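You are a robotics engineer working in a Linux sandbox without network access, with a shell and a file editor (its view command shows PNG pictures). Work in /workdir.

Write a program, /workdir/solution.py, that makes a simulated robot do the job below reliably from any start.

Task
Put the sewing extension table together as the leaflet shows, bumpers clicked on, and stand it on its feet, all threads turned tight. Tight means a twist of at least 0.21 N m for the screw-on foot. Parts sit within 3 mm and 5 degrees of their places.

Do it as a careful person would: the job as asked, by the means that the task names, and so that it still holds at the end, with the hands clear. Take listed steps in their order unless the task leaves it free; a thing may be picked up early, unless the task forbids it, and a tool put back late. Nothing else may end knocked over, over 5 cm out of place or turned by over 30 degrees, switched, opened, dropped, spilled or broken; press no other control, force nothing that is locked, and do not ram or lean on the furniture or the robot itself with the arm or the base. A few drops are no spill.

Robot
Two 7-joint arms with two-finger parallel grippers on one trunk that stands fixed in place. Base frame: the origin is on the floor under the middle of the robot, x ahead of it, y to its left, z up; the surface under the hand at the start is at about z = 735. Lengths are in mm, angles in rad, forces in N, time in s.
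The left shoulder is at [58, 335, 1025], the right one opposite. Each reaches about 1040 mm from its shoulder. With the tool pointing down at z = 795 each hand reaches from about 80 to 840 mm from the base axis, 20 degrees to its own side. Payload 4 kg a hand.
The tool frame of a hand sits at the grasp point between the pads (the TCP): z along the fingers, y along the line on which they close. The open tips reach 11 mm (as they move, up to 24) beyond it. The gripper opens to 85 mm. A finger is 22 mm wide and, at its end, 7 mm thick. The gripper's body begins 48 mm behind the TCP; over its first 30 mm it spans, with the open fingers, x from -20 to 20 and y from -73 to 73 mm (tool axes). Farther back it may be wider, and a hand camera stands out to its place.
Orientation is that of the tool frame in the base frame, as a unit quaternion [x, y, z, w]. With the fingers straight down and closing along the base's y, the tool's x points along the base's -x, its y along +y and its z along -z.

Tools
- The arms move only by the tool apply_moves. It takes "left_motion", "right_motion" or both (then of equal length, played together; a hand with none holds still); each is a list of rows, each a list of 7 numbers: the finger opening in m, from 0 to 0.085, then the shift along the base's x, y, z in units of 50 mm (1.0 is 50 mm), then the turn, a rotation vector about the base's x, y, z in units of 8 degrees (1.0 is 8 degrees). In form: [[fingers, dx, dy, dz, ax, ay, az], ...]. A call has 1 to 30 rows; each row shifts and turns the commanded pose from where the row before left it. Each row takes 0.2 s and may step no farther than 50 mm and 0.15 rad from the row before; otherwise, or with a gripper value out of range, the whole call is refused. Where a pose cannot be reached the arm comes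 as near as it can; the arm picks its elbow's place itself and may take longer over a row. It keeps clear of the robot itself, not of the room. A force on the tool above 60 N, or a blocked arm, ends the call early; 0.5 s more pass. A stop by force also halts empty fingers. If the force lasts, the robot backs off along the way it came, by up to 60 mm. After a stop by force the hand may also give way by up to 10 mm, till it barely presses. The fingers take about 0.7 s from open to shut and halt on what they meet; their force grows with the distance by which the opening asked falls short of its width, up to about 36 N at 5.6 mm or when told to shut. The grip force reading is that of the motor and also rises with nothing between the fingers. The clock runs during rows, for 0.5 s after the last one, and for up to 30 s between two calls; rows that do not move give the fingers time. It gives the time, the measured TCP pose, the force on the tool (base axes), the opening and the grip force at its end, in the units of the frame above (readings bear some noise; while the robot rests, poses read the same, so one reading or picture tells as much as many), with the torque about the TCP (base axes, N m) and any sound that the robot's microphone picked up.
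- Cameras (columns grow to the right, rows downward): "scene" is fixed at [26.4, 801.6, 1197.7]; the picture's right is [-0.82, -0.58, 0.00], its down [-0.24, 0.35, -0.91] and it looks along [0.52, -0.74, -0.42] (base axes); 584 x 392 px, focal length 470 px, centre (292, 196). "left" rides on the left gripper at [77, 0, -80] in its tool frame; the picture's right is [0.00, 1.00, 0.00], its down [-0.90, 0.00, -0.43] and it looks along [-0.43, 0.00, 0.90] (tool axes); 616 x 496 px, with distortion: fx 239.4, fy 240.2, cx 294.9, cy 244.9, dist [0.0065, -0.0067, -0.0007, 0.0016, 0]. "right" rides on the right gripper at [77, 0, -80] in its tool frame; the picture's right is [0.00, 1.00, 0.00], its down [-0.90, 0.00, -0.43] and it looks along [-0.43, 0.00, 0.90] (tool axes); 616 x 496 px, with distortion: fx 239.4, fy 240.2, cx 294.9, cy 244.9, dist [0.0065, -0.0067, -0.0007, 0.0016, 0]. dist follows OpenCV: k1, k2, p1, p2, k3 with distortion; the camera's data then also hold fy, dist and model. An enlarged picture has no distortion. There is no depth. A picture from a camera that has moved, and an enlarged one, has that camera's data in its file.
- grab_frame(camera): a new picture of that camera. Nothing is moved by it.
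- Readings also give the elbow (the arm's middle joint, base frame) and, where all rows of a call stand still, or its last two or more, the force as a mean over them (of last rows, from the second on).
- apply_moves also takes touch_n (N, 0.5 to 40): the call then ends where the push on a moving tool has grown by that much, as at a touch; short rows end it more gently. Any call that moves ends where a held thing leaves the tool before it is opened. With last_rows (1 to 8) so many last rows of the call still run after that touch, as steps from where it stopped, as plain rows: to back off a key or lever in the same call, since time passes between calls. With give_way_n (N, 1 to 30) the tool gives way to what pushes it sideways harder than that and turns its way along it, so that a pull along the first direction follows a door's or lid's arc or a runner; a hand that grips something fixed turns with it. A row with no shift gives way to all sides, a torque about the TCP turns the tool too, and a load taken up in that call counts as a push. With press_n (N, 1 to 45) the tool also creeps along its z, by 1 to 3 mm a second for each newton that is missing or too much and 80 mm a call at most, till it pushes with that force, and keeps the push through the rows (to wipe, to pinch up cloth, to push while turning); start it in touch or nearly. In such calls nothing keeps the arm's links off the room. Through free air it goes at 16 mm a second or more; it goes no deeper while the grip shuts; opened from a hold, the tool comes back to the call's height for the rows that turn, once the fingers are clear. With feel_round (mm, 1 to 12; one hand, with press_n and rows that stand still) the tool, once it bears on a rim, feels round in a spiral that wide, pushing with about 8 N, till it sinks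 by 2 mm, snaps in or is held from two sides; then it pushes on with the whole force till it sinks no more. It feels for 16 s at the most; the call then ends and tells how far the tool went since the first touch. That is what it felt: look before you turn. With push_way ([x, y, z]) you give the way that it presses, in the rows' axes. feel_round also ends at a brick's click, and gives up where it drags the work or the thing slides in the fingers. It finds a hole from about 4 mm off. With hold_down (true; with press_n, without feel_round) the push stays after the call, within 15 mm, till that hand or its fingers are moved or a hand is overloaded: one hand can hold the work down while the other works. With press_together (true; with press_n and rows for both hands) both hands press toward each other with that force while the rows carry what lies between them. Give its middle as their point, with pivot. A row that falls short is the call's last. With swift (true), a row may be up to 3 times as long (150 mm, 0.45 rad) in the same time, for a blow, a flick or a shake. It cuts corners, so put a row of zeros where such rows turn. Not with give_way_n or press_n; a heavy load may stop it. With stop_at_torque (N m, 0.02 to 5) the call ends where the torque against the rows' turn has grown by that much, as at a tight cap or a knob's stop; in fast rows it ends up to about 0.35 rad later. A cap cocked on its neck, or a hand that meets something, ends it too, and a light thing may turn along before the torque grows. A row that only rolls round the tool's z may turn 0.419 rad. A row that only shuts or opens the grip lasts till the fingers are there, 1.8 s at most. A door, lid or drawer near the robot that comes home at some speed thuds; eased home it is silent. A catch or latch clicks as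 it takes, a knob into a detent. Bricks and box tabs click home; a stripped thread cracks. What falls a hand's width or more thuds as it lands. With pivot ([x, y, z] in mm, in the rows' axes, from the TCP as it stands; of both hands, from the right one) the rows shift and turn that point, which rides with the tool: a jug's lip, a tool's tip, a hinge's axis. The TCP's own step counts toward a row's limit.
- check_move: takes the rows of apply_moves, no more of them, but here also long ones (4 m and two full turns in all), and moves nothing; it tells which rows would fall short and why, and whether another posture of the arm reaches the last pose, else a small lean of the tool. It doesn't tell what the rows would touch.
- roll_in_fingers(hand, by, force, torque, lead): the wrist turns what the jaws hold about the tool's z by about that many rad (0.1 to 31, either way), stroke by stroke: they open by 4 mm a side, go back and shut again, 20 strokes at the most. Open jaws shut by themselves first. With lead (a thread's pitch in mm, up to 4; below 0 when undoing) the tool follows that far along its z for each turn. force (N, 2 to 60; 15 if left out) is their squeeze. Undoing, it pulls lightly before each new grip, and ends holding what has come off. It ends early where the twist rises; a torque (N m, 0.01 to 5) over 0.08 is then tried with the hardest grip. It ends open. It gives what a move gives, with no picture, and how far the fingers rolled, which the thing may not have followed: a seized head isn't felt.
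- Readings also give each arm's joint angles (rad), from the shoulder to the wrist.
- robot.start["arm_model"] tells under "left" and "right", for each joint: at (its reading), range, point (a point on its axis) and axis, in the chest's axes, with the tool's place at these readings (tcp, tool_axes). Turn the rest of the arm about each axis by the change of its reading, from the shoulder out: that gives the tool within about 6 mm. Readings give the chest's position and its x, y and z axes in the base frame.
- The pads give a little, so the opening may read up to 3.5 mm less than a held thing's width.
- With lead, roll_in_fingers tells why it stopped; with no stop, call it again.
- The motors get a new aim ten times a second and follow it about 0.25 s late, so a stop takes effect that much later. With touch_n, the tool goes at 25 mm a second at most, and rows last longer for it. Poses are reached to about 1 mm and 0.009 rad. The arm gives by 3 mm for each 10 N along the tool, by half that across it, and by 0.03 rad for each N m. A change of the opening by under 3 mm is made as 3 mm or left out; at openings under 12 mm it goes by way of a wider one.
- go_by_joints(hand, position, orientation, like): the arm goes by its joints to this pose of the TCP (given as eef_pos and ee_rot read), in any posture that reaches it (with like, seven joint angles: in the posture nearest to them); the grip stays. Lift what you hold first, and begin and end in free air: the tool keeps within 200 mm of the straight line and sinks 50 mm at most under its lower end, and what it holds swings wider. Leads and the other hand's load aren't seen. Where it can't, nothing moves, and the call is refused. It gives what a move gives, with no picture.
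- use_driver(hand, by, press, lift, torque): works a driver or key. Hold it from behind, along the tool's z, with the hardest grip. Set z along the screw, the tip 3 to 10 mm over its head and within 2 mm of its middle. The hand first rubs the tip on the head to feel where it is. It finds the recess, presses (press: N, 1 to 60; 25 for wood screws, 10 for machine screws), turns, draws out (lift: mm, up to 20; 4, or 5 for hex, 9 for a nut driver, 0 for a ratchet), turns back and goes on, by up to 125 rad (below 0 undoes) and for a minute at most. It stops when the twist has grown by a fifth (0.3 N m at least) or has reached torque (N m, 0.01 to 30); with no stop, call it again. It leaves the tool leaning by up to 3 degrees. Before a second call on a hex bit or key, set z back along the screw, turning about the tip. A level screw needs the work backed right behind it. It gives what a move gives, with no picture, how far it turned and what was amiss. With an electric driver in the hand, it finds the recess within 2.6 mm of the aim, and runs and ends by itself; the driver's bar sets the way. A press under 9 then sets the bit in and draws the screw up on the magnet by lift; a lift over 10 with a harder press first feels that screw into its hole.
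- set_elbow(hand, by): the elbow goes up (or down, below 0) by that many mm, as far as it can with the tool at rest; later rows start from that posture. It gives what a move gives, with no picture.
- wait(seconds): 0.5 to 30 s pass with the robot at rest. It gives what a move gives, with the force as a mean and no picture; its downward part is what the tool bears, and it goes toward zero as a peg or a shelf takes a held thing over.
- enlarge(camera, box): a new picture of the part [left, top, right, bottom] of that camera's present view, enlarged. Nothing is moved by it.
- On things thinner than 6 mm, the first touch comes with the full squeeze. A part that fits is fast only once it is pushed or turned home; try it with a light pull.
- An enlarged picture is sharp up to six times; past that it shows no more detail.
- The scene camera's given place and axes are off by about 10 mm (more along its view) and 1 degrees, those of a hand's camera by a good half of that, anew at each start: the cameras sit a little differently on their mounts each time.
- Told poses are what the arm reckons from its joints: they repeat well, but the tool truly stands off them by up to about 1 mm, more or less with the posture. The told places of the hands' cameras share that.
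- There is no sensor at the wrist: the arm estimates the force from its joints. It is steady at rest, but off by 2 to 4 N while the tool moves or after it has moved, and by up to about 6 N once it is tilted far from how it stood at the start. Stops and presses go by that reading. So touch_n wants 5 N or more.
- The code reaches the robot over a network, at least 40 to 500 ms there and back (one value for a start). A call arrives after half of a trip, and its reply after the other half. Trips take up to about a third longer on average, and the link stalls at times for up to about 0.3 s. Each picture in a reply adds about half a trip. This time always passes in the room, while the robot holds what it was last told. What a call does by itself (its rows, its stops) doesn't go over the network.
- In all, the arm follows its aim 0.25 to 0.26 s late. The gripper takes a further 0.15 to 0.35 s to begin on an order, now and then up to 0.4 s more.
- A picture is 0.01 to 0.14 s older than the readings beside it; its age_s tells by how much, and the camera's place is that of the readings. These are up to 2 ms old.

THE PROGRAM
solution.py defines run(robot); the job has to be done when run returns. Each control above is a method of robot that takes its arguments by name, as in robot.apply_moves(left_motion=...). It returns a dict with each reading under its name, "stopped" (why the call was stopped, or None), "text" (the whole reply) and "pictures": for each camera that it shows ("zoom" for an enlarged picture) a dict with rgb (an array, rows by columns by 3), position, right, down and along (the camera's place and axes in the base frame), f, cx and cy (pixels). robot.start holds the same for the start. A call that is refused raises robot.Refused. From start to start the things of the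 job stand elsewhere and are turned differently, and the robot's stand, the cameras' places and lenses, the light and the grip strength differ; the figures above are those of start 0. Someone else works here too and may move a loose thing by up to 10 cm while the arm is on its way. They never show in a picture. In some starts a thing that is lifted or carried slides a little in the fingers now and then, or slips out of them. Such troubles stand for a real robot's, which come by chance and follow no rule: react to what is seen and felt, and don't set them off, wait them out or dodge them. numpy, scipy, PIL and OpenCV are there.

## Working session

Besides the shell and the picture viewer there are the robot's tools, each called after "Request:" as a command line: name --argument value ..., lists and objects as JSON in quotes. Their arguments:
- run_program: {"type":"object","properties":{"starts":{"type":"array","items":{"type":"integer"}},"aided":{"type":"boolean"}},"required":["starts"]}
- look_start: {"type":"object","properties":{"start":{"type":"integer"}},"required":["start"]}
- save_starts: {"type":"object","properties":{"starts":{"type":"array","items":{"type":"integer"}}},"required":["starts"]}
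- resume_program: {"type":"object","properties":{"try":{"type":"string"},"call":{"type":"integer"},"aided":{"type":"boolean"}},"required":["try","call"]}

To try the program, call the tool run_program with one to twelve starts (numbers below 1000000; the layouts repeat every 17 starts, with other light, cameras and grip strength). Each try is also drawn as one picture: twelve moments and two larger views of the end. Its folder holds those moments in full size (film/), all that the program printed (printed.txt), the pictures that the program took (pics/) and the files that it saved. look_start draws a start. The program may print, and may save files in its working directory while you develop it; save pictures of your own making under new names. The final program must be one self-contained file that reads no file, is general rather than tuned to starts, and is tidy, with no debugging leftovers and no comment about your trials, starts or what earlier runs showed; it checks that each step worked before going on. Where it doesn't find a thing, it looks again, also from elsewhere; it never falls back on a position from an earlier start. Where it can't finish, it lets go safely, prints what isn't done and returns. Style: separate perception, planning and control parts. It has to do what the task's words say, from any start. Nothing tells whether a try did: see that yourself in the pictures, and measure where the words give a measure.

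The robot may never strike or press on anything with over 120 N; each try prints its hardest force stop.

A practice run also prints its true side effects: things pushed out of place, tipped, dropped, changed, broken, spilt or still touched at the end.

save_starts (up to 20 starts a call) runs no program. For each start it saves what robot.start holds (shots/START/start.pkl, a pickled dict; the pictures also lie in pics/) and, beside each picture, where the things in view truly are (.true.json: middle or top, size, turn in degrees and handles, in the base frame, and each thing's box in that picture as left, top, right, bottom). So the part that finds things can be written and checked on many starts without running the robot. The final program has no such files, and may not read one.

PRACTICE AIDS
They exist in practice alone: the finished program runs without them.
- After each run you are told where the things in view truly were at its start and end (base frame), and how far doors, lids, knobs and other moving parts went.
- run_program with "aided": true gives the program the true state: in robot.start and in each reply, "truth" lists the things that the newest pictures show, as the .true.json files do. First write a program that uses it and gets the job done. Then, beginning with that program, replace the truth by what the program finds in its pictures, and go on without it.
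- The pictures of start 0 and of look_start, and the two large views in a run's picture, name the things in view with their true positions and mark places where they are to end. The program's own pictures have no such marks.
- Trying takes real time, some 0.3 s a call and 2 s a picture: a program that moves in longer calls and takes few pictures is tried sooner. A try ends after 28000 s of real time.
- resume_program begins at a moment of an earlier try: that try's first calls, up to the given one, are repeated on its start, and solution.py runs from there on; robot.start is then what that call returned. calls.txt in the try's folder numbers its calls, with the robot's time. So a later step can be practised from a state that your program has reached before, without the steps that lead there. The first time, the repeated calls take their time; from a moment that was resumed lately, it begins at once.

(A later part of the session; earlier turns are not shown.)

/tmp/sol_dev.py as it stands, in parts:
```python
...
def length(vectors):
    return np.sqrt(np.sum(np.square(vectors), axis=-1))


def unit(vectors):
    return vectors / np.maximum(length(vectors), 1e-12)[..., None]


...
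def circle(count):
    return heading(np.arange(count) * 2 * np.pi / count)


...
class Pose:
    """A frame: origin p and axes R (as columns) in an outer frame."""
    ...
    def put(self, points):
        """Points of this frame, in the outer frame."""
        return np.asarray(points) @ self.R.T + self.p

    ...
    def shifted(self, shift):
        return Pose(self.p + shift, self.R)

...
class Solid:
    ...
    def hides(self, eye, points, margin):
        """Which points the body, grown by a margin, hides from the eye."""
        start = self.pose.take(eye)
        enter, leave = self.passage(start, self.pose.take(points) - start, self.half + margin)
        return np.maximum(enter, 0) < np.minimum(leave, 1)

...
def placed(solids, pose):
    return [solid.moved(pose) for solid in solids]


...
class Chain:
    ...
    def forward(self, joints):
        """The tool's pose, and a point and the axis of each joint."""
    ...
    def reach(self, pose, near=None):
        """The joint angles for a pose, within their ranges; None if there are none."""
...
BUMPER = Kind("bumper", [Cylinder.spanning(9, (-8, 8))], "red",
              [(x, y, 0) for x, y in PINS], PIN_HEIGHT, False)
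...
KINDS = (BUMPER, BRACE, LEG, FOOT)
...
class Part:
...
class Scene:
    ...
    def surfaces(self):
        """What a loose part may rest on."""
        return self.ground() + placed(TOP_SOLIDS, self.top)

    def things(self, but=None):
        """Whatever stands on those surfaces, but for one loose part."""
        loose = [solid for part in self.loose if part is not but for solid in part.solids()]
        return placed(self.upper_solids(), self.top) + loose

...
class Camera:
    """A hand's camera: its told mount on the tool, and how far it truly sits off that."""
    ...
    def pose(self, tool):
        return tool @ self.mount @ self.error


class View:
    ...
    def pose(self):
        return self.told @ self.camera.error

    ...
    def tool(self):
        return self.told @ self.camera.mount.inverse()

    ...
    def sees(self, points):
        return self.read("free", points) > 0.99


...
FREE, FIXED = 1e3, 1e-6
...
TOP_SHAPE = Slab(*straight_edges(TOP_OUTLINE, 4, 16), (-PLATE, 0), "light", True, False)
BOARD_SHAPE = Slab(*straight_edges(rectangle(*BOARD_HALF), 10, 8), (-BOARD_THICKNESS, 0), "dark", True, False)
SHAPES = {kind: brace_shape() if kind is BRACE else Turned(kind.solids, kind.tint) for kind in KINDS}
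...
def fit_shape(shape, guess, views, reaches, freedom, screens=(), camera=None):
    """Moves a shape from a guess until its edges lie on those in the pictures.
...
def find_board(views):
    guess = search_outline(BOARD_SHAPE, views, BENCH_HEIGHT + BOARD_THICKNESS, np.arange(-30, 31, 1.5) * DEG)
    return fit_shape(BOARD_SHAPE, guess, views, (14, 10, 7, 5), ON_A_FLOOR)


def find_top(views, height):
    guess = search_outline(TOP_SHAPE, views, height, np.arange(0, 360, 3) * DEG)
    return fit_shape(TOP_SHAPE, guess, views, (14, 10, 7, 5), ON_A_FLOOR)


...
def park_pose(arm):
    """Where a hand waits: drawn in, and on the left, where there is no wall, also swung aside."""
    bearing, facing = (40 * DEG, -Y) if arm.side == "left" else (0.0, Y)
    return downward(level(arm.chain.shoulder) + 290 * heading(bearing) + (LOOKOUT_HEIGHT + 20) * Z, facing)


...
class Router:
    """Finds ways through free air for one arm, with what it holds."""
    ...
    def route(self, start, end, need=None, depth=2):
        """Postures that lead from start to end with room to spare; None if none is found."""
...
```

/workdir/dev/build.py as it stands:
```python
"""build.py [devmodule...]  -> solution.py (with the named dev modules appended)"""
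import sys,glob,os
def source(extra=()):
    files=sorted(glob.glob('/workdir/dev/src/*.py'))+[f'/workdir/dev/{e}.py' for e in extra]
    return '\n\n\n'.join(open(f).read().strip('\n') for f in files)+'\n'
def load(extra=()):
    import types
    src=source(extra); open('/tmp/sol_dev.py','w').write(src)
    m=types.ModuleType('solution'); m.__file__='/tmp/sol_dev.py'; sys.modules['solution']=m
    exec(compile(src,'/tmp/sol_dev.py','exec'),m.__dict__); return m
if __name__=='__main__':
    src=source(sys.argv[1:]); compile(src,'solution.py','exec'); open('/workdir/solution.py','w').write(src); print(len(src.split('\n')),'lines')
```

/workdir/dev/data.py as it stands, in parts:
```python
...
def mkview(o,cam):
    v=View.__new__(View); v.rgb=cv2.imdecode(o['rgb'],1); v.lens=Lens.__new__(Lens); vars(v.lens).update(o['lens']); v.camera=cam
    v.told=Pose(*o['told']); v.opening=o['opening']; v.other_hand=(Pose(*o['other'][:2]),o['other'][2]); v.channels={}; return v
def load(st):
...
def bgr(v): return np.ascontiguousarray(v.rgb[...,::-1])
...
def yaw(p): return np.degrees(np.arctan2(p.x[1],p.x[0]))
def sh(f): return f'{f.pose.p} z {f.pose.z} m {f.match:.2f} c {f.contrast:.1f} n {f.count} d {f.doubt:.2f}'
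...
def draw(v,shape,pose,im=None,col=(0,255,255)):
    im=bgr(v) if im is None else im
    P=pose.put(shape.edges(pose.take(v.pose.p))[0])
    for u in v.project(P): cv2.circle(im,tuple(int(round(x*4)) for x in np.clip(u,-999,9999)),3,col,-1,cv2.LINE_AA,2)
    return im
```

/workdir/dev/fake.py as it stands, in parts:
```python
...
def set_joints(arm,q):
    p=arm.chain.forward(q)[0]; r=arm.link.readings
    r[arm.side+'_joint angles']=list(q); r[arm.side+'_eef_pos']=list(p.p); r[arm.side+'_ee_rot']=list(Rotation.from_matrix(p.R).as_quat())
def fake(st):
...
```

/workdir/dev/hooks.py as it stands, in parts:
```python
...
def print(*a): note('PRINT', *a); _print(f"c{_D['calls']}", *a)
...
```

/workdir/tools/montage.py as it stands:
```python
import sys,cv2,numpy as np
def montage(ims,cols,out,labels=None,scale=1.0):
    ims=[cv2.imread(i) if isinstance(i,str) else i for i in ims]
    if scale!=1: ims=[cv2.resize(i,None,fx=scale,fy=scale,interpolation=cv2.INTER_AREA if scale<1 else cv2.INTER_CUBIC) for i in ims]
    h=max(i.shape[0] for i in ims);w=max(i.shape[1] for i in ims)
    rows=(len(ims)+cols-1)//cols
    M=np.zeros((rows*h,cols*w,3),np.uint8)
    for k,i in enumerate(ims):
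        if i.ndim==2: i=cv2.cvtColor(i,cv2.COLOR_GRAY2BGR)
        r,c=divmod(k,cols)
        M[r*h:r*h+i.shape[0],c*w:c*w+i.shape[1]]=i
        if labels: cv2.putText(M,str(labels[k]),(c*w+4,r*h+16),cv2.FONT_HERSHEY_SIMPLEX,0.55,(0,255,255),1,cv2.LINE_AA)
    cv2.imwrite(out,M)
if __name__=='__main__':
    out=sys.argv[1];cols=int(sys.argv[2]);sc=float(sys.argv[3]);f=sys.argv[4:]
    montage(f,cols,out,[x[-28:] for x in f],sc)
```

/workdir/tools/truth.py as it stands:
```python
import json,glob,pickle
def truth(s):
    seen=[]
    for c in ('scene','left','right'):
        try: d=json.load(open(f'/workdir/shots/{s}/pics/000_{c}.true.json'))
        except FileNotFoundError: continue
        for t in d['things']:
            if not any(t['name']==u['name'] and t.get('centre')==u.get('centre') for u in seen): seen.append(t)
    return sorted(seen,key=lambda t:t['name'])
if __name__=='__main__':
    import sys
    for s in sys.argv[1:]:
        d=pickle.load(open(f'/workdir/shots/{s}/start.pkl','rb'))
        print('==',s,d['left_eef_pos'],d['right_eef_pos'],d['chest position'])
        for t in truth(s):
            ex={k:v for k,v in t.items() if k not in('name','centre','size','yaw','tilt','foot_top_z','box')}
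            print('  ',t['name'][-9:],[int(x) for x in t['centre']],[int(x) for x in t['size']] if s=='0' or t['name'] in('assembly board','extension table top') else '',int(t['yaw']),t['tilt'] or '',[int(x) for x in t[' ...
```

```bash
cd /workdir; cat > dev/runs.py <<'EOF'
"""loading views and checkpoints of a try"""
import sys,os; sys.path.insert(0,'/workdir/dev')
from data import *
def rview(t,n,cams=None):
    o=pickle.load(open(f'/workdir/runs/{t}/views/{n}.pkl','rb'))
    if cams is not None and o['side'] in cams: c=cams[o['side']]
    else:
        c=Camera.__new__(Camera); c.mount=Pose(*o['cam'][0]); c.error=Pose(*o['cam'][1]); c.white=o['cam'][2]
        if cams is not None: cams[o['side']]=c
    v=mkview(o,c); v.side=o['side']; v.by=o['by']; v.load=o['load']; return v
def nviews(t): return len(glob.glob(f'/workdir/runs/{t}/views/*.pkl'))
class _L: readings=None
class U(pickle.Unpickler):
    def persistent_load(s,i):
        if i=='L': return _L
        return getattr(S,i[1:]) if i[0]=='C' else {k.name:k for k in KINDS}[i[1:]]
def cks(t): return sorted(int(os.path.basename(f)[:-4]) for f in glob.glob(f'/workdir/runs/{t}/ck/*.pkl'))
def ck(t,call):
    n=max(c for c in cks(t) if c<=call); r=U(open(f'/workdir/runs/{t}/ck/{n}.pkl','rb')).load()
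    if len(r)>2: _L.readings=r[2]
    return r[:2]
def show(t,ns,out,cols=3,scale=1.0):
    vs=[rview(t,n) for n in ns]; montage([bgr(v) for v in vs],cols,f'/workdir/view/{out}.png',[f'{n} {v.side} {v.by}' for n,v in zip(ns,vs)],scale)
if __name__=='__main__':
    show(sys.argv[1],[int(x) for x in sys.argv[4:]],'v',int(sys.argv[2]),float(sys.argv[3]))
EOF
cat > /tmp/d1.py <<'EOF'
import sys; sys.path.insert(0,'/workdir/dev')
from runs import *
ims=[]
for t,call,n in (('012_start4',112,49),('012_start4',112,48),('012_start9',140,58),('012_start9',140,59)):
    scene,arms=ck(t,call); v=rview(t,n)
    scr=scene.things()+(placed({k.name:k for k in KINDS}[v.load[0]].solids,v.tool@Pose(*v.load[1:])) if v.load else [])
    f=fit_shape(TOP_SHAPE,scene.top,[v],(9,6,3,2,1,1),(FREE,FREE,2,.002,.002,1),scr); print(t,n,v.by,sh(f),scene.top.p)
    ims.append(draw(v,TOP_SHAPE,f.pose))
montage(ims,2,'/workdir/view/a.png')
t='012_start13'; cams={}; vs=[rview(t,n,cams) for n in range(35)]
for k in (12,24,35):
    b=find_board(vs[:k]); top=find_top(vs[:k],749.5); print(k,sh(b),yaw(b.pose),'|',sh(top),yaw(top.pose))
from truth import truth
print([(x['name'],x['centre'],x['yaw']) for x in truth(13) if 'top' in x['name'] or 'board' in x['name']])
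montage([draw(v,BOARD_SHAPE,b.pose,draw(v,TOP_SHAPE,top.pose)) for v in vs[:12:2]],3,'/workdir/view/b.png',scale=.8)
EOF
python3 /tmp/d1.py
```

```text
012_start4 49 sight_top [491.39  95.17 749.68] z [0. 0. 1.] m 1.00 c 19.9 n 43 d 0.60 [492.02  94.9  748.54]
012_start4 48 sight_top [491.05  95.2  749.92] z [ 0. -0.  1.] m 1.00 c 25.7 n 146 d 0.20 [492.02  94.9  748.54]
012_start9 58 look_at_load [392.21 148.38 748.61] z [ 0. -0.  1.] m 1.00 c 20.3 n 98 d 2.75 [393.73 147.28 748.6 ]
012_start9 59 sight_top [392.22 148.43 748.61] z [ 0. -0.  1.] m 1.00 c 19.8 n 98 d 2.75 [393.73 147.28 748.6 ]
12 [535.46 147.85 744.  ] z [ 0. -0.  1.] m 0.15 c 0.1 n 173 d 0.47 -0.5741736117983989 | [590.88 111.63 749.5 ] z [-0. -0.  1.] m 0.43 c 4.1 n 442 d 0.29 81.3555595225448
24 [535.02 156.45 744.  ] z [ 0. -0.  1.] m 0.14 c 0.1 n 316 d 0.31 -0.32156147946810376 | [589.26 101.99 749.5 ] z [-0. -0.  1.] m 0.40 c 3.5 n 728 d 0.26 81.14064591830011
35 [533.06 147.92 744.  ] z [ 0. -0.  1.] m 0.16 c 0.1 n 502 d 0.29 -0.34182287498882313 | [589.03 101.61 749.5 ] z [-0. -0.  1.] m 0.43 c 4.1 n 1170 d 0.22 81.14961208290441
[('assembly board', [530.0, 150.0, 739.0], -90.0), ('extension table top', [596.0, 105.0, 778.0], 81.0)]
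```

View /workdir/view/a.png

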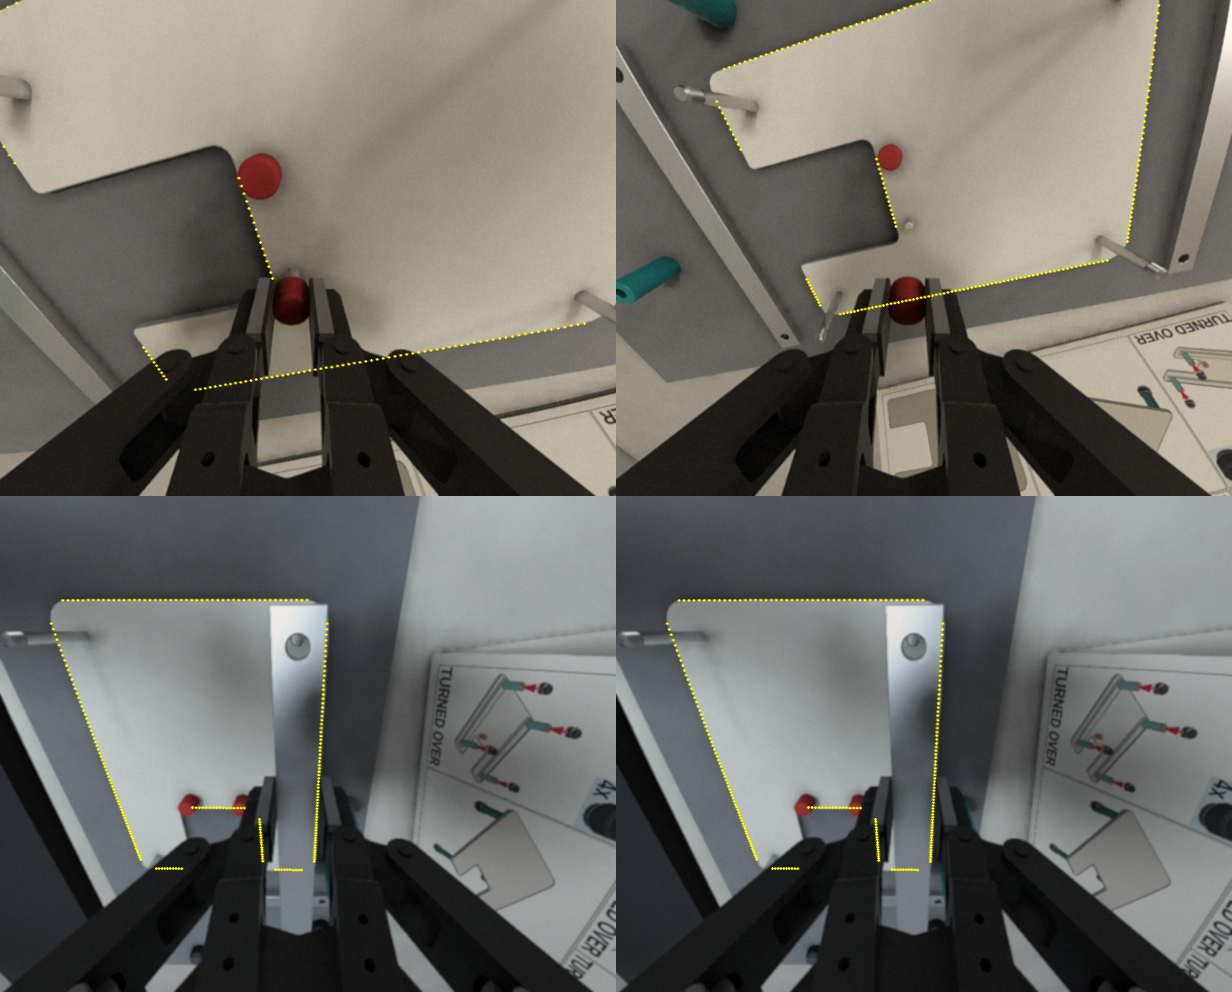

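View /workdir/view/b.png

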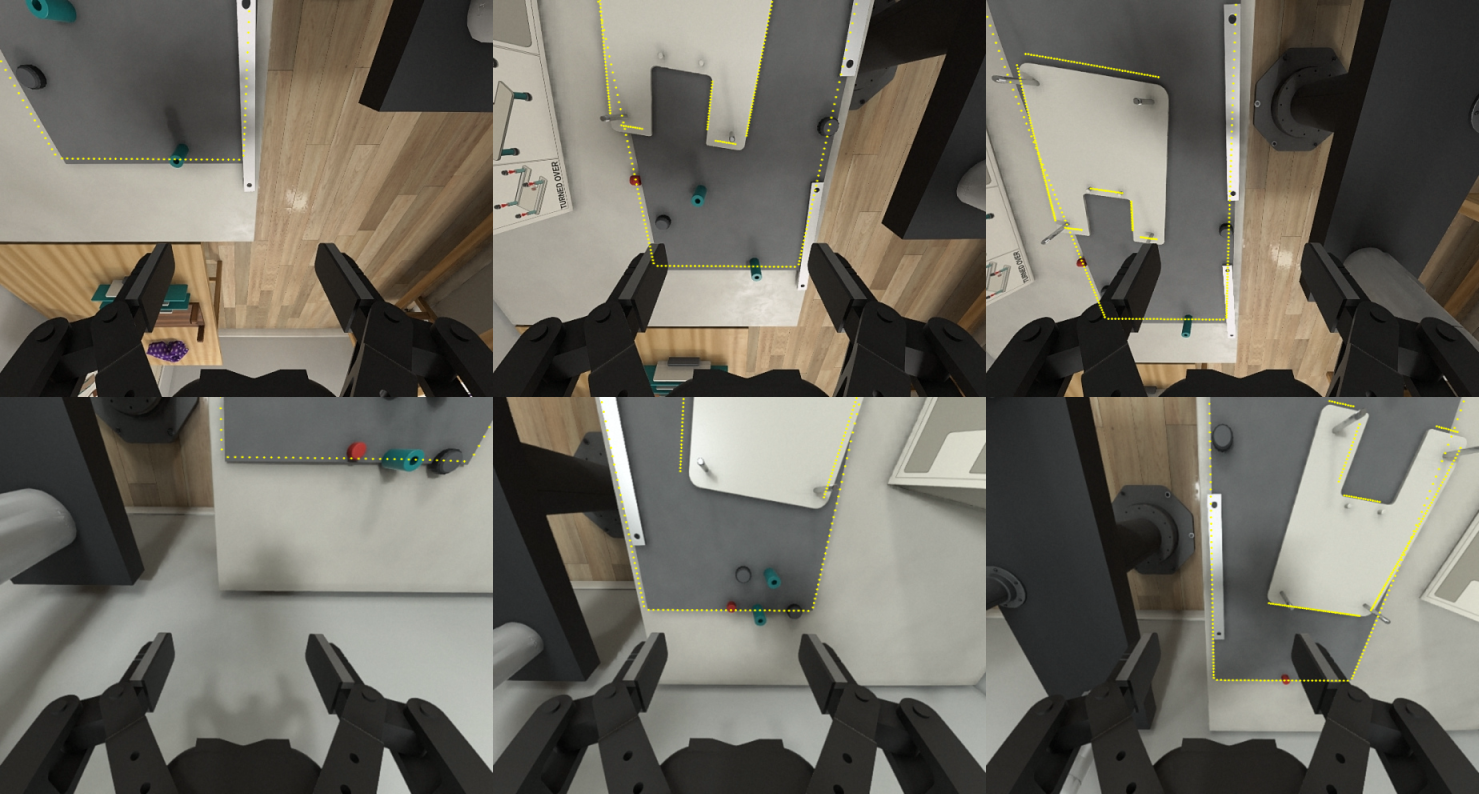

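```bash
cd /workdir; ls runs; sed -n 1,200p runs/012_start9/log.txt | cut -c1-220 | grep -v list_loose | sed -n 38,95p
```

```text
002_start4
003_start4
004_start4
005_start4
006_start4
007_start4
008_start4
009_start4
010_start106
010_start21
010_start38
010_start55
010_start72
010_start89
011_start0
011_start13
011_start6
011_start9
012_start0
012_start13
012_start4
012_start9
  198  255.4 c106 v47 locate_top P[392.76 145.58 748.35] z[0. 0. 1.] yaw -88.20
  198  255.4 c106 v47 line up 0.63 [ 0.11  0.48 -0.26]
  200  256.8 c108 v48 locate_top P[393.03 145.63 748.45] z[0. 0. 1.] yaw -88.22
  200  256.8 c108 v48 line up 0.94 [-0.1  -0.18  0.85]
  202  258.2 c110 v49 locate_top P[392.98 145.47 748.27] z[0. 0. 1.] yaw -88.19
  202  258.2 c110 v49 line up 0.68 [ 0.09 -0.13 -0.63]
  203  259.6 c112 v50 locate_top P[392.59 145.45 748.31] z[0. 0. 1.] yaw -88.21
  203  259.6 c112 v50 line up 0.65 [-0.03 -0.41 -0.48]
  205  261.1 c114 v51 load 0.25 <[-2.47 -0.12 21.64] tilt [ 0.  -3.6] m0.93 c4.2 n27 d1.98> <[-2.65 -0.17 21.77] tilt [ 0.   -3.71] m1.00 c6.5 n28 d1.96>
  211  264.7 c115 v51 slip on 1.60
  218  267.4 c116 v51 press 28 1.30 77.9, -85.1, 1288.1]
right joints allow a turn about the tool's z of: [4.712, -2.793]
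chest position: [-0.2, -0.1, 1024.9]
chest axes: [[1.0, 0.0, 0.0005], [0.0, 1.0, 0.0003], [-0.0005, -0.0003, 1.0]]
  226  270.2 c117 v51   text heard: snap
  226  270.2 c117 v51 press 38 -1.60  1286.2]
right joints allow a turn about the tool's z of: [4.712, -2.793]
chest position: [-0.5, -0.2, 1024.8]
chest axes: [[1.0, 0.0, 0.0006], [0.0, 1.0, 0.0003], [-0.0006, -0.0003, 1.0]]
heard: snap
  235  275.1 c121 v52 locate_top P[393.73 147.28 748.29] z[0. 0. 1.] yaw -88.20
  236  275.1 c122 v53 offset_from_seat [ 0.16 -0.06 -0.93]
  236  275.1 c122 v53 CHECKPOINT oo..........
  236  275.1 c122 v53 plan_next left brace P[252.71 468.14 747.41] z[ 0.02 -0.    1.  ] yaw 93.58 direct [ 0. 85.  4.] tool P[249.59 518.04 768.91] z[ 0.  0. -1.] yaw 93.58 slack 8.0
  246  295.5 c130 v56 examine P[252.53 468.97 747.1 ] z[ 0. -0.  1.] yaw 93.66 moved [-0.19  0.84 -0.32]
  256  307.9 c136 v58 load 1.89 <[-51.12   0.12  20.48] tilt [ 0.   -0.48] m0.64 c5.1 n103 d0.89> <[-51.66   0.15  21.54] tilt [ 0.   -0.78] m0.62 c3.6 n99 d1.01>
  256  307.9 c136 v58 CHECKPOINT oo..........
  261  312.4 c138 v59 load 1.86 <[-51.12   0.12  20.48] tilt [ 0.   -0.48] m0.64 c5.1 n103 d0.89> <[-50.8    0.22  20.05] tilt [0.   0.09] m0.62 c5.1 n100 d1.00>
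  262  312.4 c139 v60 locate_top None
  263  312.4 c139 v60 locate_top None
  263  312.4 c139 v60 PRINT Looking again: the top is not in sight.
  311  369.9 c167 v72 locate_top P[393.5  147.99 749.3 ] z[0. 0. 1.] yaw -88.15
  319  369.9 c167 v72 CHECKPOINT oo..........
  334  390.2 c169 v73 load 4.46 <[-51.12   0.12  20.48] tilt [ 0.   -0.48] m0.64 c5.1 n103 d0.89> <[-50.5    0.31  19.74] tilt [0.   1.01] m0.62 c4.6 n99 d0.95>
  335  390.2 c170 v74 locate_top None
  336  390.2 c170 v74 locate_top None
  336  390.2 c170 v74 PRINT Looking again: the top is not in sight.
  388  447.9 c198 v86 locate_top P[393.54 148.08 749.62] z[0. 0. 1.] yaw -88.13
  397  447.9 c198 v86 CHECKPOINT oo..........
  413  469.9 c200 v87 load 8.85 <[-51.12   0.12  20.48] tilt [ 0.   -0.48] m0.64 c5.1 n103 d0.89> <[-51.02   0.19  23.27] tilt [0. 2.] m0.63 c4.2 n100 d0.97>
  413  469.9 c200 v87 PRINT Looking again: the brace slid in the fingers.
  464  526.8 c228 v99 locate_top P[393.47 147.99 749.33] z[0. 0. 1.] yaw -88.10
  473  526.8 c228 v99 CHECKPOINT oo..........
  489  544.8 c230 v99   stopped apply_moves stopped in row 13 (left hand): the force on the tool changed by as much as was asked; the commanded pose now lies on the row's line, as far along as t
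  492  548.3 c232 v99 CHECKPOINT oo..........
  492  548.3 c232 v99 plan_next left brace P[404.19 490.88 747.83] z[0. 0. 1.] yaw -88.06 direct [ 0. 85.  4.] tool P[404.19 490.88 769.33] z[ 0.  0. -1.] yaw -88.06 slack 8.0
  497  553.8 c238 v102 examine P[403.99 493.22 748.08] z[-0.  0.  1.] yaw -87.55 moved [-0.2   2.33  0.25]
  508  564.4 c244 v104 load 0.22 <[-1.18  0.18 22.34] tilt [ 0.   -0.36] m0.86 c16.8 n112 d2.19> <[-1.23  0.17 22.49] tilt [ 0.   -0.39] m0.82 c11.8 n107 d2.37>
  508  564.4 c244 v104 CHECKPOINT oo..........
  512  568.5 c246 v105 load 3.70 <[-1.18  0.18 22.34] tilt [ 0.   -0.36] m0.86 c16.8 n112 d2.19> <[-0.28  0.15 23.7 ] tilt [ 0.   -1.27] m0.84 c10.6 n111 d2.15>
  513  568.5 c247 v106 locate_top P[393.42 148.44 750.08] z[0. 0. 1.] yaw -88.12
  516  571.6 c249 v107 locate_top None
  517  571.6 c249 v107 locate_top None
  517  571.6 c249 v107 PRINT Looking again: the top is not in sight.
  562  621.3 c278 v119 locate_top P[393.38 148.07 749.49] z[0. 0. 1.] yaw -88.14
  570  621.3 c278 v119 CHECKPOINT oo..........
  579  633.4 c280 v120 load 3.60 <[-1.18  0.18 22.34] tilt [ 0.   -0.36] m0.86 c16.8 n112 d2.19> <[-0.43  0.16 23.72] tilt [ 0.   -1.24] m0.84 c11.2 n111 d2.15>
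  580  633.4 c281 v121 locate_top P[393.52 148.53 750.33] z[0. 0. 1.] yaw -88.11
```

```bash
cd /workdir; grep -E "PRINT|stopped|text| load|plan_next|examine|slip on" runs/012_start9/log.txt | sed -n '28,200p' | sed -E 's/<\[[^>]*> </</; s/tilt//g' | cut -c1-170; tail -3 runs/012_start0/log.txt | cut -c1-400; tail -4 runs/012_start0/calls.txt | cut -c1-400
```

```text
  497  553.8 c238 v102 examine P[403.99 493.22 748.08] z[-0.  0.  1.] yaw -87.55 moved [-0.2   2.33  0.25]
  508  564.4 c244 v104 load 0.22 <[-1.23  0.17 22.49]  [ 0.   -0.39] m0.82 c11.8 n107 d2.37>
  512  568.5 c246 v105 load 3.70 <[-0.28  0.15 23.7 ]  [ 0.   -1.27] m0.84 c10.6 n111 d2.15>
  517  571.6 c249 v107 PRINT Looking again: the top is not in sight.
  579  633.4 c280 v120 load 3.60 <[-0.43  0.16 23.72]  [ 0.   -1.24] m0.84 c11.2 n111 d2.15>
  583  636.5 c283 v122 PRINT Looking again: the top is not in sight.
  648  699.8 c314 v135 load 3.60 <[-0.41  0.16 23.67]  [ 0.   -1.25] m0.84 c10.5 n111 d2.16>
  653  702.8 c317 v137 PRINT Looking again: the top is not in sight.
  718  766.4 c348 v150 load 3.56 <[-0.37  0.16 23.64]  [ 0.   -1.25] m0.84 c11.9 n111 d2.15>
  723  769.5 c351 v152 PRINT Looking again: the top is not in sight.
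  791  832.8 c381 v164   stopped go_by_joints stopped (left hand): the held thing left the tool; the commanded pose is now the measured one
  791  832.8 c381 v164 PRINT Looking again: the left hand was stopped on its way: stopped (left hand): the held thing left the tool; the commanded pose is now the measure
  830  879.7 c409 v176 plan_next left brace P[504.6  189.17 752.38] z[0.03 0.02 1.  ] yaw -100.76 direct [ 0. 85.  4.] tool P[504.6  189.17 773.88] z[ 0.  0. -1.] yaw -10
  839  896.9 c416 v179 examine P[504.68 189.43 753.53] z[0.11 0.01 0.99] yaw -100.71 moved [0.09 0.26 1.15]
  858  918.6 c423 v180   stopped apply_moves stopped in row 13 (left hand): the force on the tool changed by as much as was asked; the commanded pose now lies on the row'
  861  921.7 c425 v180 plan_next left brace P[439.31 191.9  753.53] z[0. 0. 1.] yaw -148.06 direct [ 0. 85.  4.] tool P[439.31 191.9  775.03] z[ 0.  0. -1.] yaw -148.06 s
  865  926.8 c431 v183 examine P[438.49 192.2  753.27] z[-0. -0.  1.] yaw -148.27 moved [-0.82  0.3  -0.25]
  874  936.9 c437 v185 load 2.03 <[-0.5   0.23 22.58]  [ 0.  -1.2] m0.81 c6.4 n105 d2.12>
  877  941.6 c439 v186 load 2.48 <[-0.89  0.23 22.65]  [ 0.   -1.15] m0.82 c10.8 n109 d2.17>
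  882  944.7 c442 v188 PRINT Looking again: the top is not in sight.
  904  969.4 c457 v194   stopped go_by_joints stopped (left hand): the held thing left the tool; the commanded pose is now the measured one
  904  969.4 c457 v194   text heard: thud
  904  969.4 c457 v194 PRINT Looking again: the left hand was stopped on its way: stopped (left hand): the held thing left the tool; the commanded pose is now the measure
  941 1014.4 c485 v206 plan_next left brace P[426.27 328.53 752.9 ] z[-0.06  0.03  1.  ] yaw -89.56 direct [ 0. 85.  4.] tool P[426.27 328.53 774.4 ] z[ 0.  0. -1.] yaw -
  949 1031.4 c492 v209 examine P[426.2  328.7  752.76] z[-0.03  0.03  1.  ] yaw -89.62 moved [-0.06  0.18 -0.14]
  957 1041.7 c498 v211 load 2.63 <[-0.25  0.06 21.74]  [-0.    0.01] m0.85 c9.6 n110 d2.43>
  960 1044.4 c500 v212 load 3.98 <[-1.96  0.18 24.73]  [0.   0.04] m0.82 c10.8 n111 d2.40>
  964 1047.5 c503 v214 PRINT Looking again: the top is not in sight.
  969 1055.1 c506 v214   stopped go_by_joints stopped (left hand): the held thing left the tool; the commanded pose is now the measured one
  969 1055.1 c506 v214   text heard: thud
 1015 1109.7 c531 v225 PRINT Looking again: the brace slipped out of the fingers.
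 1052 1159.3 c559 v237 plan_next left brace P[281.9  516.5  748.37] z[ 0.03 -0.    1.  ] yaw 89.59 direct [ 0. 85.  4.] tool P[281.9  516.5  769.87] z[ 0.  0. -1.] yaw -9
 1061 1176.6 c566 v240 examine P[282.03 517.08 747.37] z[-0.  0.  1.] yaw 89.58 moved [ 0.13  0.57 -1.  ]
 1070 1187.8 c572 v242 load 1.21 <[-0.65  0.25 21.93]  [ 0.   -0.28] m0.85 c14.3 n110 d2.14>
 1074 1192.8 c574 v243 load 3.77 <[-0.63  0.25 23.25]  [ 0.   -0.92] m0.87 c12.4 n113 d2.15>
 1078 1196.0 c577 v245 PRINT Looking again: the top is not in sight.
 1135 1257.5 c607 v258 load 6.19 <[-0.36  0.23 25.66]  [ 0.01 -0.93] m0.85 c12.6 n112 d2.15>
 1135 1257.5 c607 v258 PRINT Looking again: the brace slid in the fingers.
 1148 1273.0 c615 v261   stopped go_by_joints stopped (left hand): the held thing left the tool; the commanded pose is now the measured one
 1148 1273.0 c615 v261   text heard: thud
 1185 1315.8 c634 v269 PRINT Looking again: the brace slipped out of the fingers.
 1223 1362.9 c662 v281 plan_next left brace P[333.99 369.77 752.2 ] z[-0.01  0.03  1.  ] yaw -89.97 direct [ 0. 85.  4.] tool P[333.99 369.77 773.7 ] z[ 0.  0. -1.] yaw -
 1231 1380.2 c669 v284 examine P[334.25 369.88 751.85] z[-0.    0.02  1.  ] yaw -90.03 moved [ 0.26  0.1  -0.35]
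 1238 1390.3 c675 v286 load 2.95 <[ 0.6  -0.05 21.61]  [-0.  -0.3] m0.84 c8.2 n107 d2.25>
 1242 1394.3 c677 v287 load 2.35 <[-1.88  0.21 23.1 ]  [ 0.   -0.32] m0.84 c11.3 n112 d2.43>
 1246 1397.5 c680 v289 PRINT Looking again: the top is not in sight.
 1303 1458.4 c710 v302 load 4.79 <[-1.32  0.15 25.05]  [ 0.   -0.52] m0.79 c10.2 n107 d2.47>
 1303 1458.4 c710 v302 PRINT Looking again: the brace slid in the fingers.
 1358 1513.6 c738 v314   stopped go_by_joints stopped (left hand): the held thing left the tool; the commanded pose is now the measured one
 1358 1513.6 c738 v314   text heard: thud
 1358 1513.6 c738 v314 PRINT Looking again: the left hand was stopped on its way: stopped (left hand): the held thing left the tool; the commanded pose is now the measure
 1394 1559.3 c766 v326 plan_next left brace P[308.33 506.2  748.21] z[0.03 0.   1.  ] yaw 94.66 direct [ 0. 85.  4.] tool P[308.33 506.2  769.71] z[ 0.  0. -1.] yaw -85.3
 1402 1576.9 c773 v329 examine P[308.32 506.73 748.13] z[-0.  0.  1.] yaw 94.66 moved [-0.01  0.53 -0.08]
 1410 1587.3 c779 v331 load 0.79 <[-1.57  0.27 23.13]  [ 0.01 -0.4 ] m0.86 c13.0 n114 d2.30>
 1414 1591.6 c781 v332 load 3.48 <[-0.79  0.22 24.11]  [ 0.01 -1.06] m0.84 c12.5 n111 d2.20>
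 1418 1594.7 c784 v334 PRINT Looking again: the top is not in sight.
 1476 1653.5 c814 v347 load 3.43 <[-1.16  0.25 24.21]  [ 0.01 -1.02] m0.87 c12.0 n116 d2.14>
 1480 1656.6 c817 v349 PRINT Looking again: the top is not in sight.
 1534 1715.2 c847 v362 load 3.58 <[-0.97  0.24 24.19]  [ 0.   -1.08] m0.86 c12.8 n114 d2.15>
 1538 1718.4 c850 v364 PRINT Looking again: the top is not in sight.
 1590 1777.8 c880 v377 load 3.57 <[-1.04  0.24 24.23]  [ 0.   -1.06] m0.86 c13.0 n114 d2.14>
 1594 1780.9 c883 v379 PRINT Looking again: the top is not in sight.
 1647 1839.7 c913 v392 load 3.50 <[-1.17  0.25 24.24]  [ 0.   -1.04] m0.87 c12.1 n117 d2.11>
 1654 1845.6 c920 v396 PRINT Looking again: the top is not in sight.
 1671 1866.5 c931 v400   stopped go_by_joints stopped (left hand): the held thing left the tool; the commanded pose is now the measured one
 1708 1908.2 c948 v407 PRINT Looking again: the brace slipped out of the fingers.
 1745 1957.2 c976 v419 plan_next left brace P[397.06 -64.56 745.91] z[-0.01  0.07  1.  ] yaw 2.86 direct [ 0. 85.  4.] tool P[397.06 -64.56 767.41] z[ 0.  0. -1.] yaw -17
 1754 1976.9 c983 v422 examine P[397.6  -63.61 748.1 ] z[-0.  0.  1.] yaw 2.85 moved [0.55 0.95 2.19]
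 1763 1987.3 c989 v424 load 0.81 <[ 0.15  0.25 22.39]  [ 0.   -0.57] m0.84 c8.6 n107 d2.27>
 1767 1992.1 c991 v425 load 4.15 <[-0.72  0.25 24.2 ]  [ 0.01 -1.22] m0.86 c13.1 n113 d2.15>
 1771 1995.3 c994 v427 PRINT Looking again: the top is not in sight.
 1831 2056.5 c1024 v440 load 4.16 <[-0.77  0.25 24.21]  [ 0.01 -1.21] m0.86 c11.7 n114 d2.15>
 1835 2059.6 c1027 v442 PRINT Looking again: the top is not in sight.
 1835 2059.6 c1027 v442 PRINT Not done: too many setbacks, the last being that the top is not in sight.
   52   85.3 c45 v20 PRINT Not done: the left hand was stopped on its way: it found no way there; nothing moved.
   52   85.3 c45 v20 END
41 80.8 s go_by_joints
42 80.9 s grab_frame
43 85.3 s go_by_joints
44 85.4 s grab_frame
```

```bash
cd /workdir; cat > /tmp/d2.py <<'EOF'
import sys; sys.path.insert(0,'/workdir/dev')
from runs import *
from fake import fake,set_joints
scene,arms=fake(0); a=arms[0]
for n in range(12,20): v=rview('012_start0',n); print(n,v.side,v.tool.p,a.chain.reach(v.tool))
q0=a.chain.reach(v.tool); q1=a.chain.reach(park_pose(a)); print(q0,q1)
set_joints(a,q0); r=Router(scene,a).route(q0,q1); print(np.array(r))
T=np.array([a.chain.forward(q)[0].p for q in np.linspace(q0,r[0],9)]); print(T, length(T-np.linspace(T[0],T[-1],9)))
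print(a.chain.low,a.chain.high)
EOF
python3 /tmp/d2.py; grep -n "go_by_joints" runs/012_start0/calls.txt | wc -l; tail -22 runs/012_start0/calls.txt | cut -c1-80 | tr '\n' ';'
```

```text
12 left [468.8   13.88 921.36] [ 0.81  0.46 -0.    1.75  0.39  0.72 -2.64]
13 left [607.91  50.68 920.51] [ 0.34  1.05  0.    0.6  -0.27  1.72 -2.45]
14 left [522.88 -18.57 921.1 ] [ 0.7   1.05  0.    0.6   0.12  1.82 -1.22]
15 left [453.89  66.13 921.65] [ 0.81  0.46  0.    1.76  0.44  0.88 -0.03]
16 left [485.51 120.8  921.07] [ 0.23  0.46  0.    1.76 -0.45  0.89  0.05]
17 left [592.93 103.52 921.13] [ 0.34  1.04  0.    0.61 -0.12  1.81  1.22]
18 left [498.9  128.65 921.59] [ 0.4   0.35 -0.    1.95 -0.09  0.51  1.77]
19 left [575.76  -3.71 921.66] [0.7  1.04 0.   0.6  0.27 1.72 2.44]
[0.7  1.04 0.   0.6  0.27 1.72 2.44] [-0.7  -0.01  0.    1.95  0.    1.19  2.27]
[[-0.7  -0.01  0.    1.95  0.    1.19  2.27]]
[[ 575.76   -3.71  921.66]
 [ 601.35   95.31  951.29]
 [ 602.91  194.58  977.06]
 [ 581.81  287.76  998.32]
 [ 541.12  369.29 1014.5 ]
 [ 485.27  434.84 1025.1 ]
 [ 419.65  481.62 1029.73]
 [ 350.01  508.56 1028.09]
 [ 282.02  516.33 1020.  ]] [  0.    73.07 125.41 156.16 165.12 152.7  119.91  68.33   0.  ]
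[-2.95 -2.1  -2.95  0.3  -2.95 -1.96 -2.93] [2.95 2.1  2.95 2.47 2.95 1.96 2.93]
24
23 30.5 s grab_frame;24 32.7 s go_by_joints;25 32.7 s grab_frame;26 34.9 s go_by_joints;27 34.9 s grab_frame;28 38.7 s go_by_joints;29 55.5 s go_by_joints;30 55.6 s grab_frame;31 59.4 s go_by_joints;32 59.5 s grab_frame;33 63.8 s go_by_joints;34 63.9 s grab_frame;35 68.2 s go_by_joints;36 68.3 s grab_frame;37 71.7 s go_by_joints;38 71.8 s grab_frame;39 76.1 s go_by_joints;40 76.1 s grab_frame;41 80.8 s go_by_joints;42 80.9 s grab_frame;43 85.3 s go_by_joints;44 85.4 s grab_frame;
```

```bash
cd /workdir; sed -n 8,32p runs/012_start9/log.txt | cut -c1-200 | grep -vE "^(chest|right j)"; sed -n 88,96p runs/012_start9/calls.txt;  cat > /tmp/d3.py <<'EOF'
import sys; sys.path.insert(0,'/workdir/dev')
from runs import *
t='012_start4'; scene,arms=ck(t,62); vs=[rview(t,n) for n in (28,29,30)]
part=Part(BUMPER,Pose((349.61,157.8,751.22)))
ims=[]
for v in vs:
    face=part.pose.shifted(Z*8); rings=face.put(np.array([1.5,.36*18])[:,None,None]*circle(12))
    print(face.z@unit(v.pose.p-face.p), v.sees(rings).all(), [bool(s.hides(v.pose.p,rings,.5).any()) for s in scene.surfaces()+scene.things()])
    ims.append(draw(v,SHAPES[BUMPER],part.pose))
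montage(ims,3,'/workdir/view/a.png',scale=.7)
EOF
python3 /tmp/d3.py
```

```text
  123  189.7 c69 v31 examine P[221.32 215.05 750.97] z[0.02 0.01 1.  ] yaw -0.00 moved [ 0.2  -0.33 -1.02]
  133  201.0 c75 v33 load 0.32 <[-0.95 -0.1  21.19] tilt [ 0.   -2.74] m0.96 c4.7 n27 d2.04> <[-1.04 -0.1  21.47] tilt [ 0.   -2.85] m1.00 c6.0 n28 d1.94>
  133  201.0 c75 v33 CHECKPOINT ............
  137  204.2 c77 v34 load 1.73 <[-0.95 -0.1  21.19] tilt [ 0.   -2.74] m0.96 c4.7 n27 d2.04> <[-1.7  -0.11 22.18] tilt [ 0.   -5.12] m1.00 c6.8 n28 d2.11>
  138  204.2 c78 v35 locate_top P[390.22 140.17 748.4 ] z[0. 0. 1.] yaw -88.18
  143  209.4 c80 v36 locate_top P[390.23 140.08 748.16] z[0. 0. 1.] yaw -88.15
  143  209.4 c80 v36 line up 0.13 [-0.06  0.16 -0.02]
  144  209.4 c81 v37 load 1.61 <[-0.95 -0.1  21.19] tilt [ 0.   -2.74] m0.96 c4.7 n27 d2.04> <[-1.61 -0.1  22.15] tilt [ 0.   -4.93] m1.00 c5.8 n28 d2.10>
  149  213.5 c82 v37 slip on 2.01
  156  216.3 c83 v37 press 28 1.71 44.3, -81.9, 1311.0]
  163  219.0 c84 v37   text heard: snap
  163  219.0 c84 v37 press 38 -1.19  1309.1]
heard: snap
  167  220.4 c85 v37   text heard: pop
  171  222.4 c86 v37   text heard: snap
  172  224.1 c88 v38 locate_top P[392.99 145.72 748.31] z[0. 0. 1.] yaw -88.22
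  173  224.1 c89 v39 offset_from_seat [ 0.14 -0.08 -1.57]
  173  224.1 c89 v39 CHECKPOINT o...........
  173  224.1 c89 v39 plan_next right bumper P[ 345.68 -321.39  741.75] z[0. 0. 1.] yaw 0.00 direct [38. 28.  8.] tool P[ 345.68 -321.39  760.75] z[ 0.  0. -1.] yaw -30.00 slack 8.0
88 224.4 s grab_frame
89 224.8 s enlarge
90 229.2 s go_by_joints
91 229.5 s enlarge
92 231.2 s apply_moves
93 231.5 s enlarge
94 232.8 s apply_moves
95 233.1 s enlarge
96 234.9 s apply_moves
0.8994317250112499 True [False, False, False, False, False, False, False, False, False, False, False, False, True, False, False, False, False, False, False, False, False, False, False, False, False, False, False]
0.8962360064357615 True [False, False, False, False, False, False, False, False, False, False, False, False, True, False, False, False, False, False, False, False, False, False, False, False, False, False, False]
0.9357373487548061 True [False, False, False, False, False, False, False, False, False, False, False, False, True, False, False, False, False, False, False, False, False, False, False, False, False, False, False]
```

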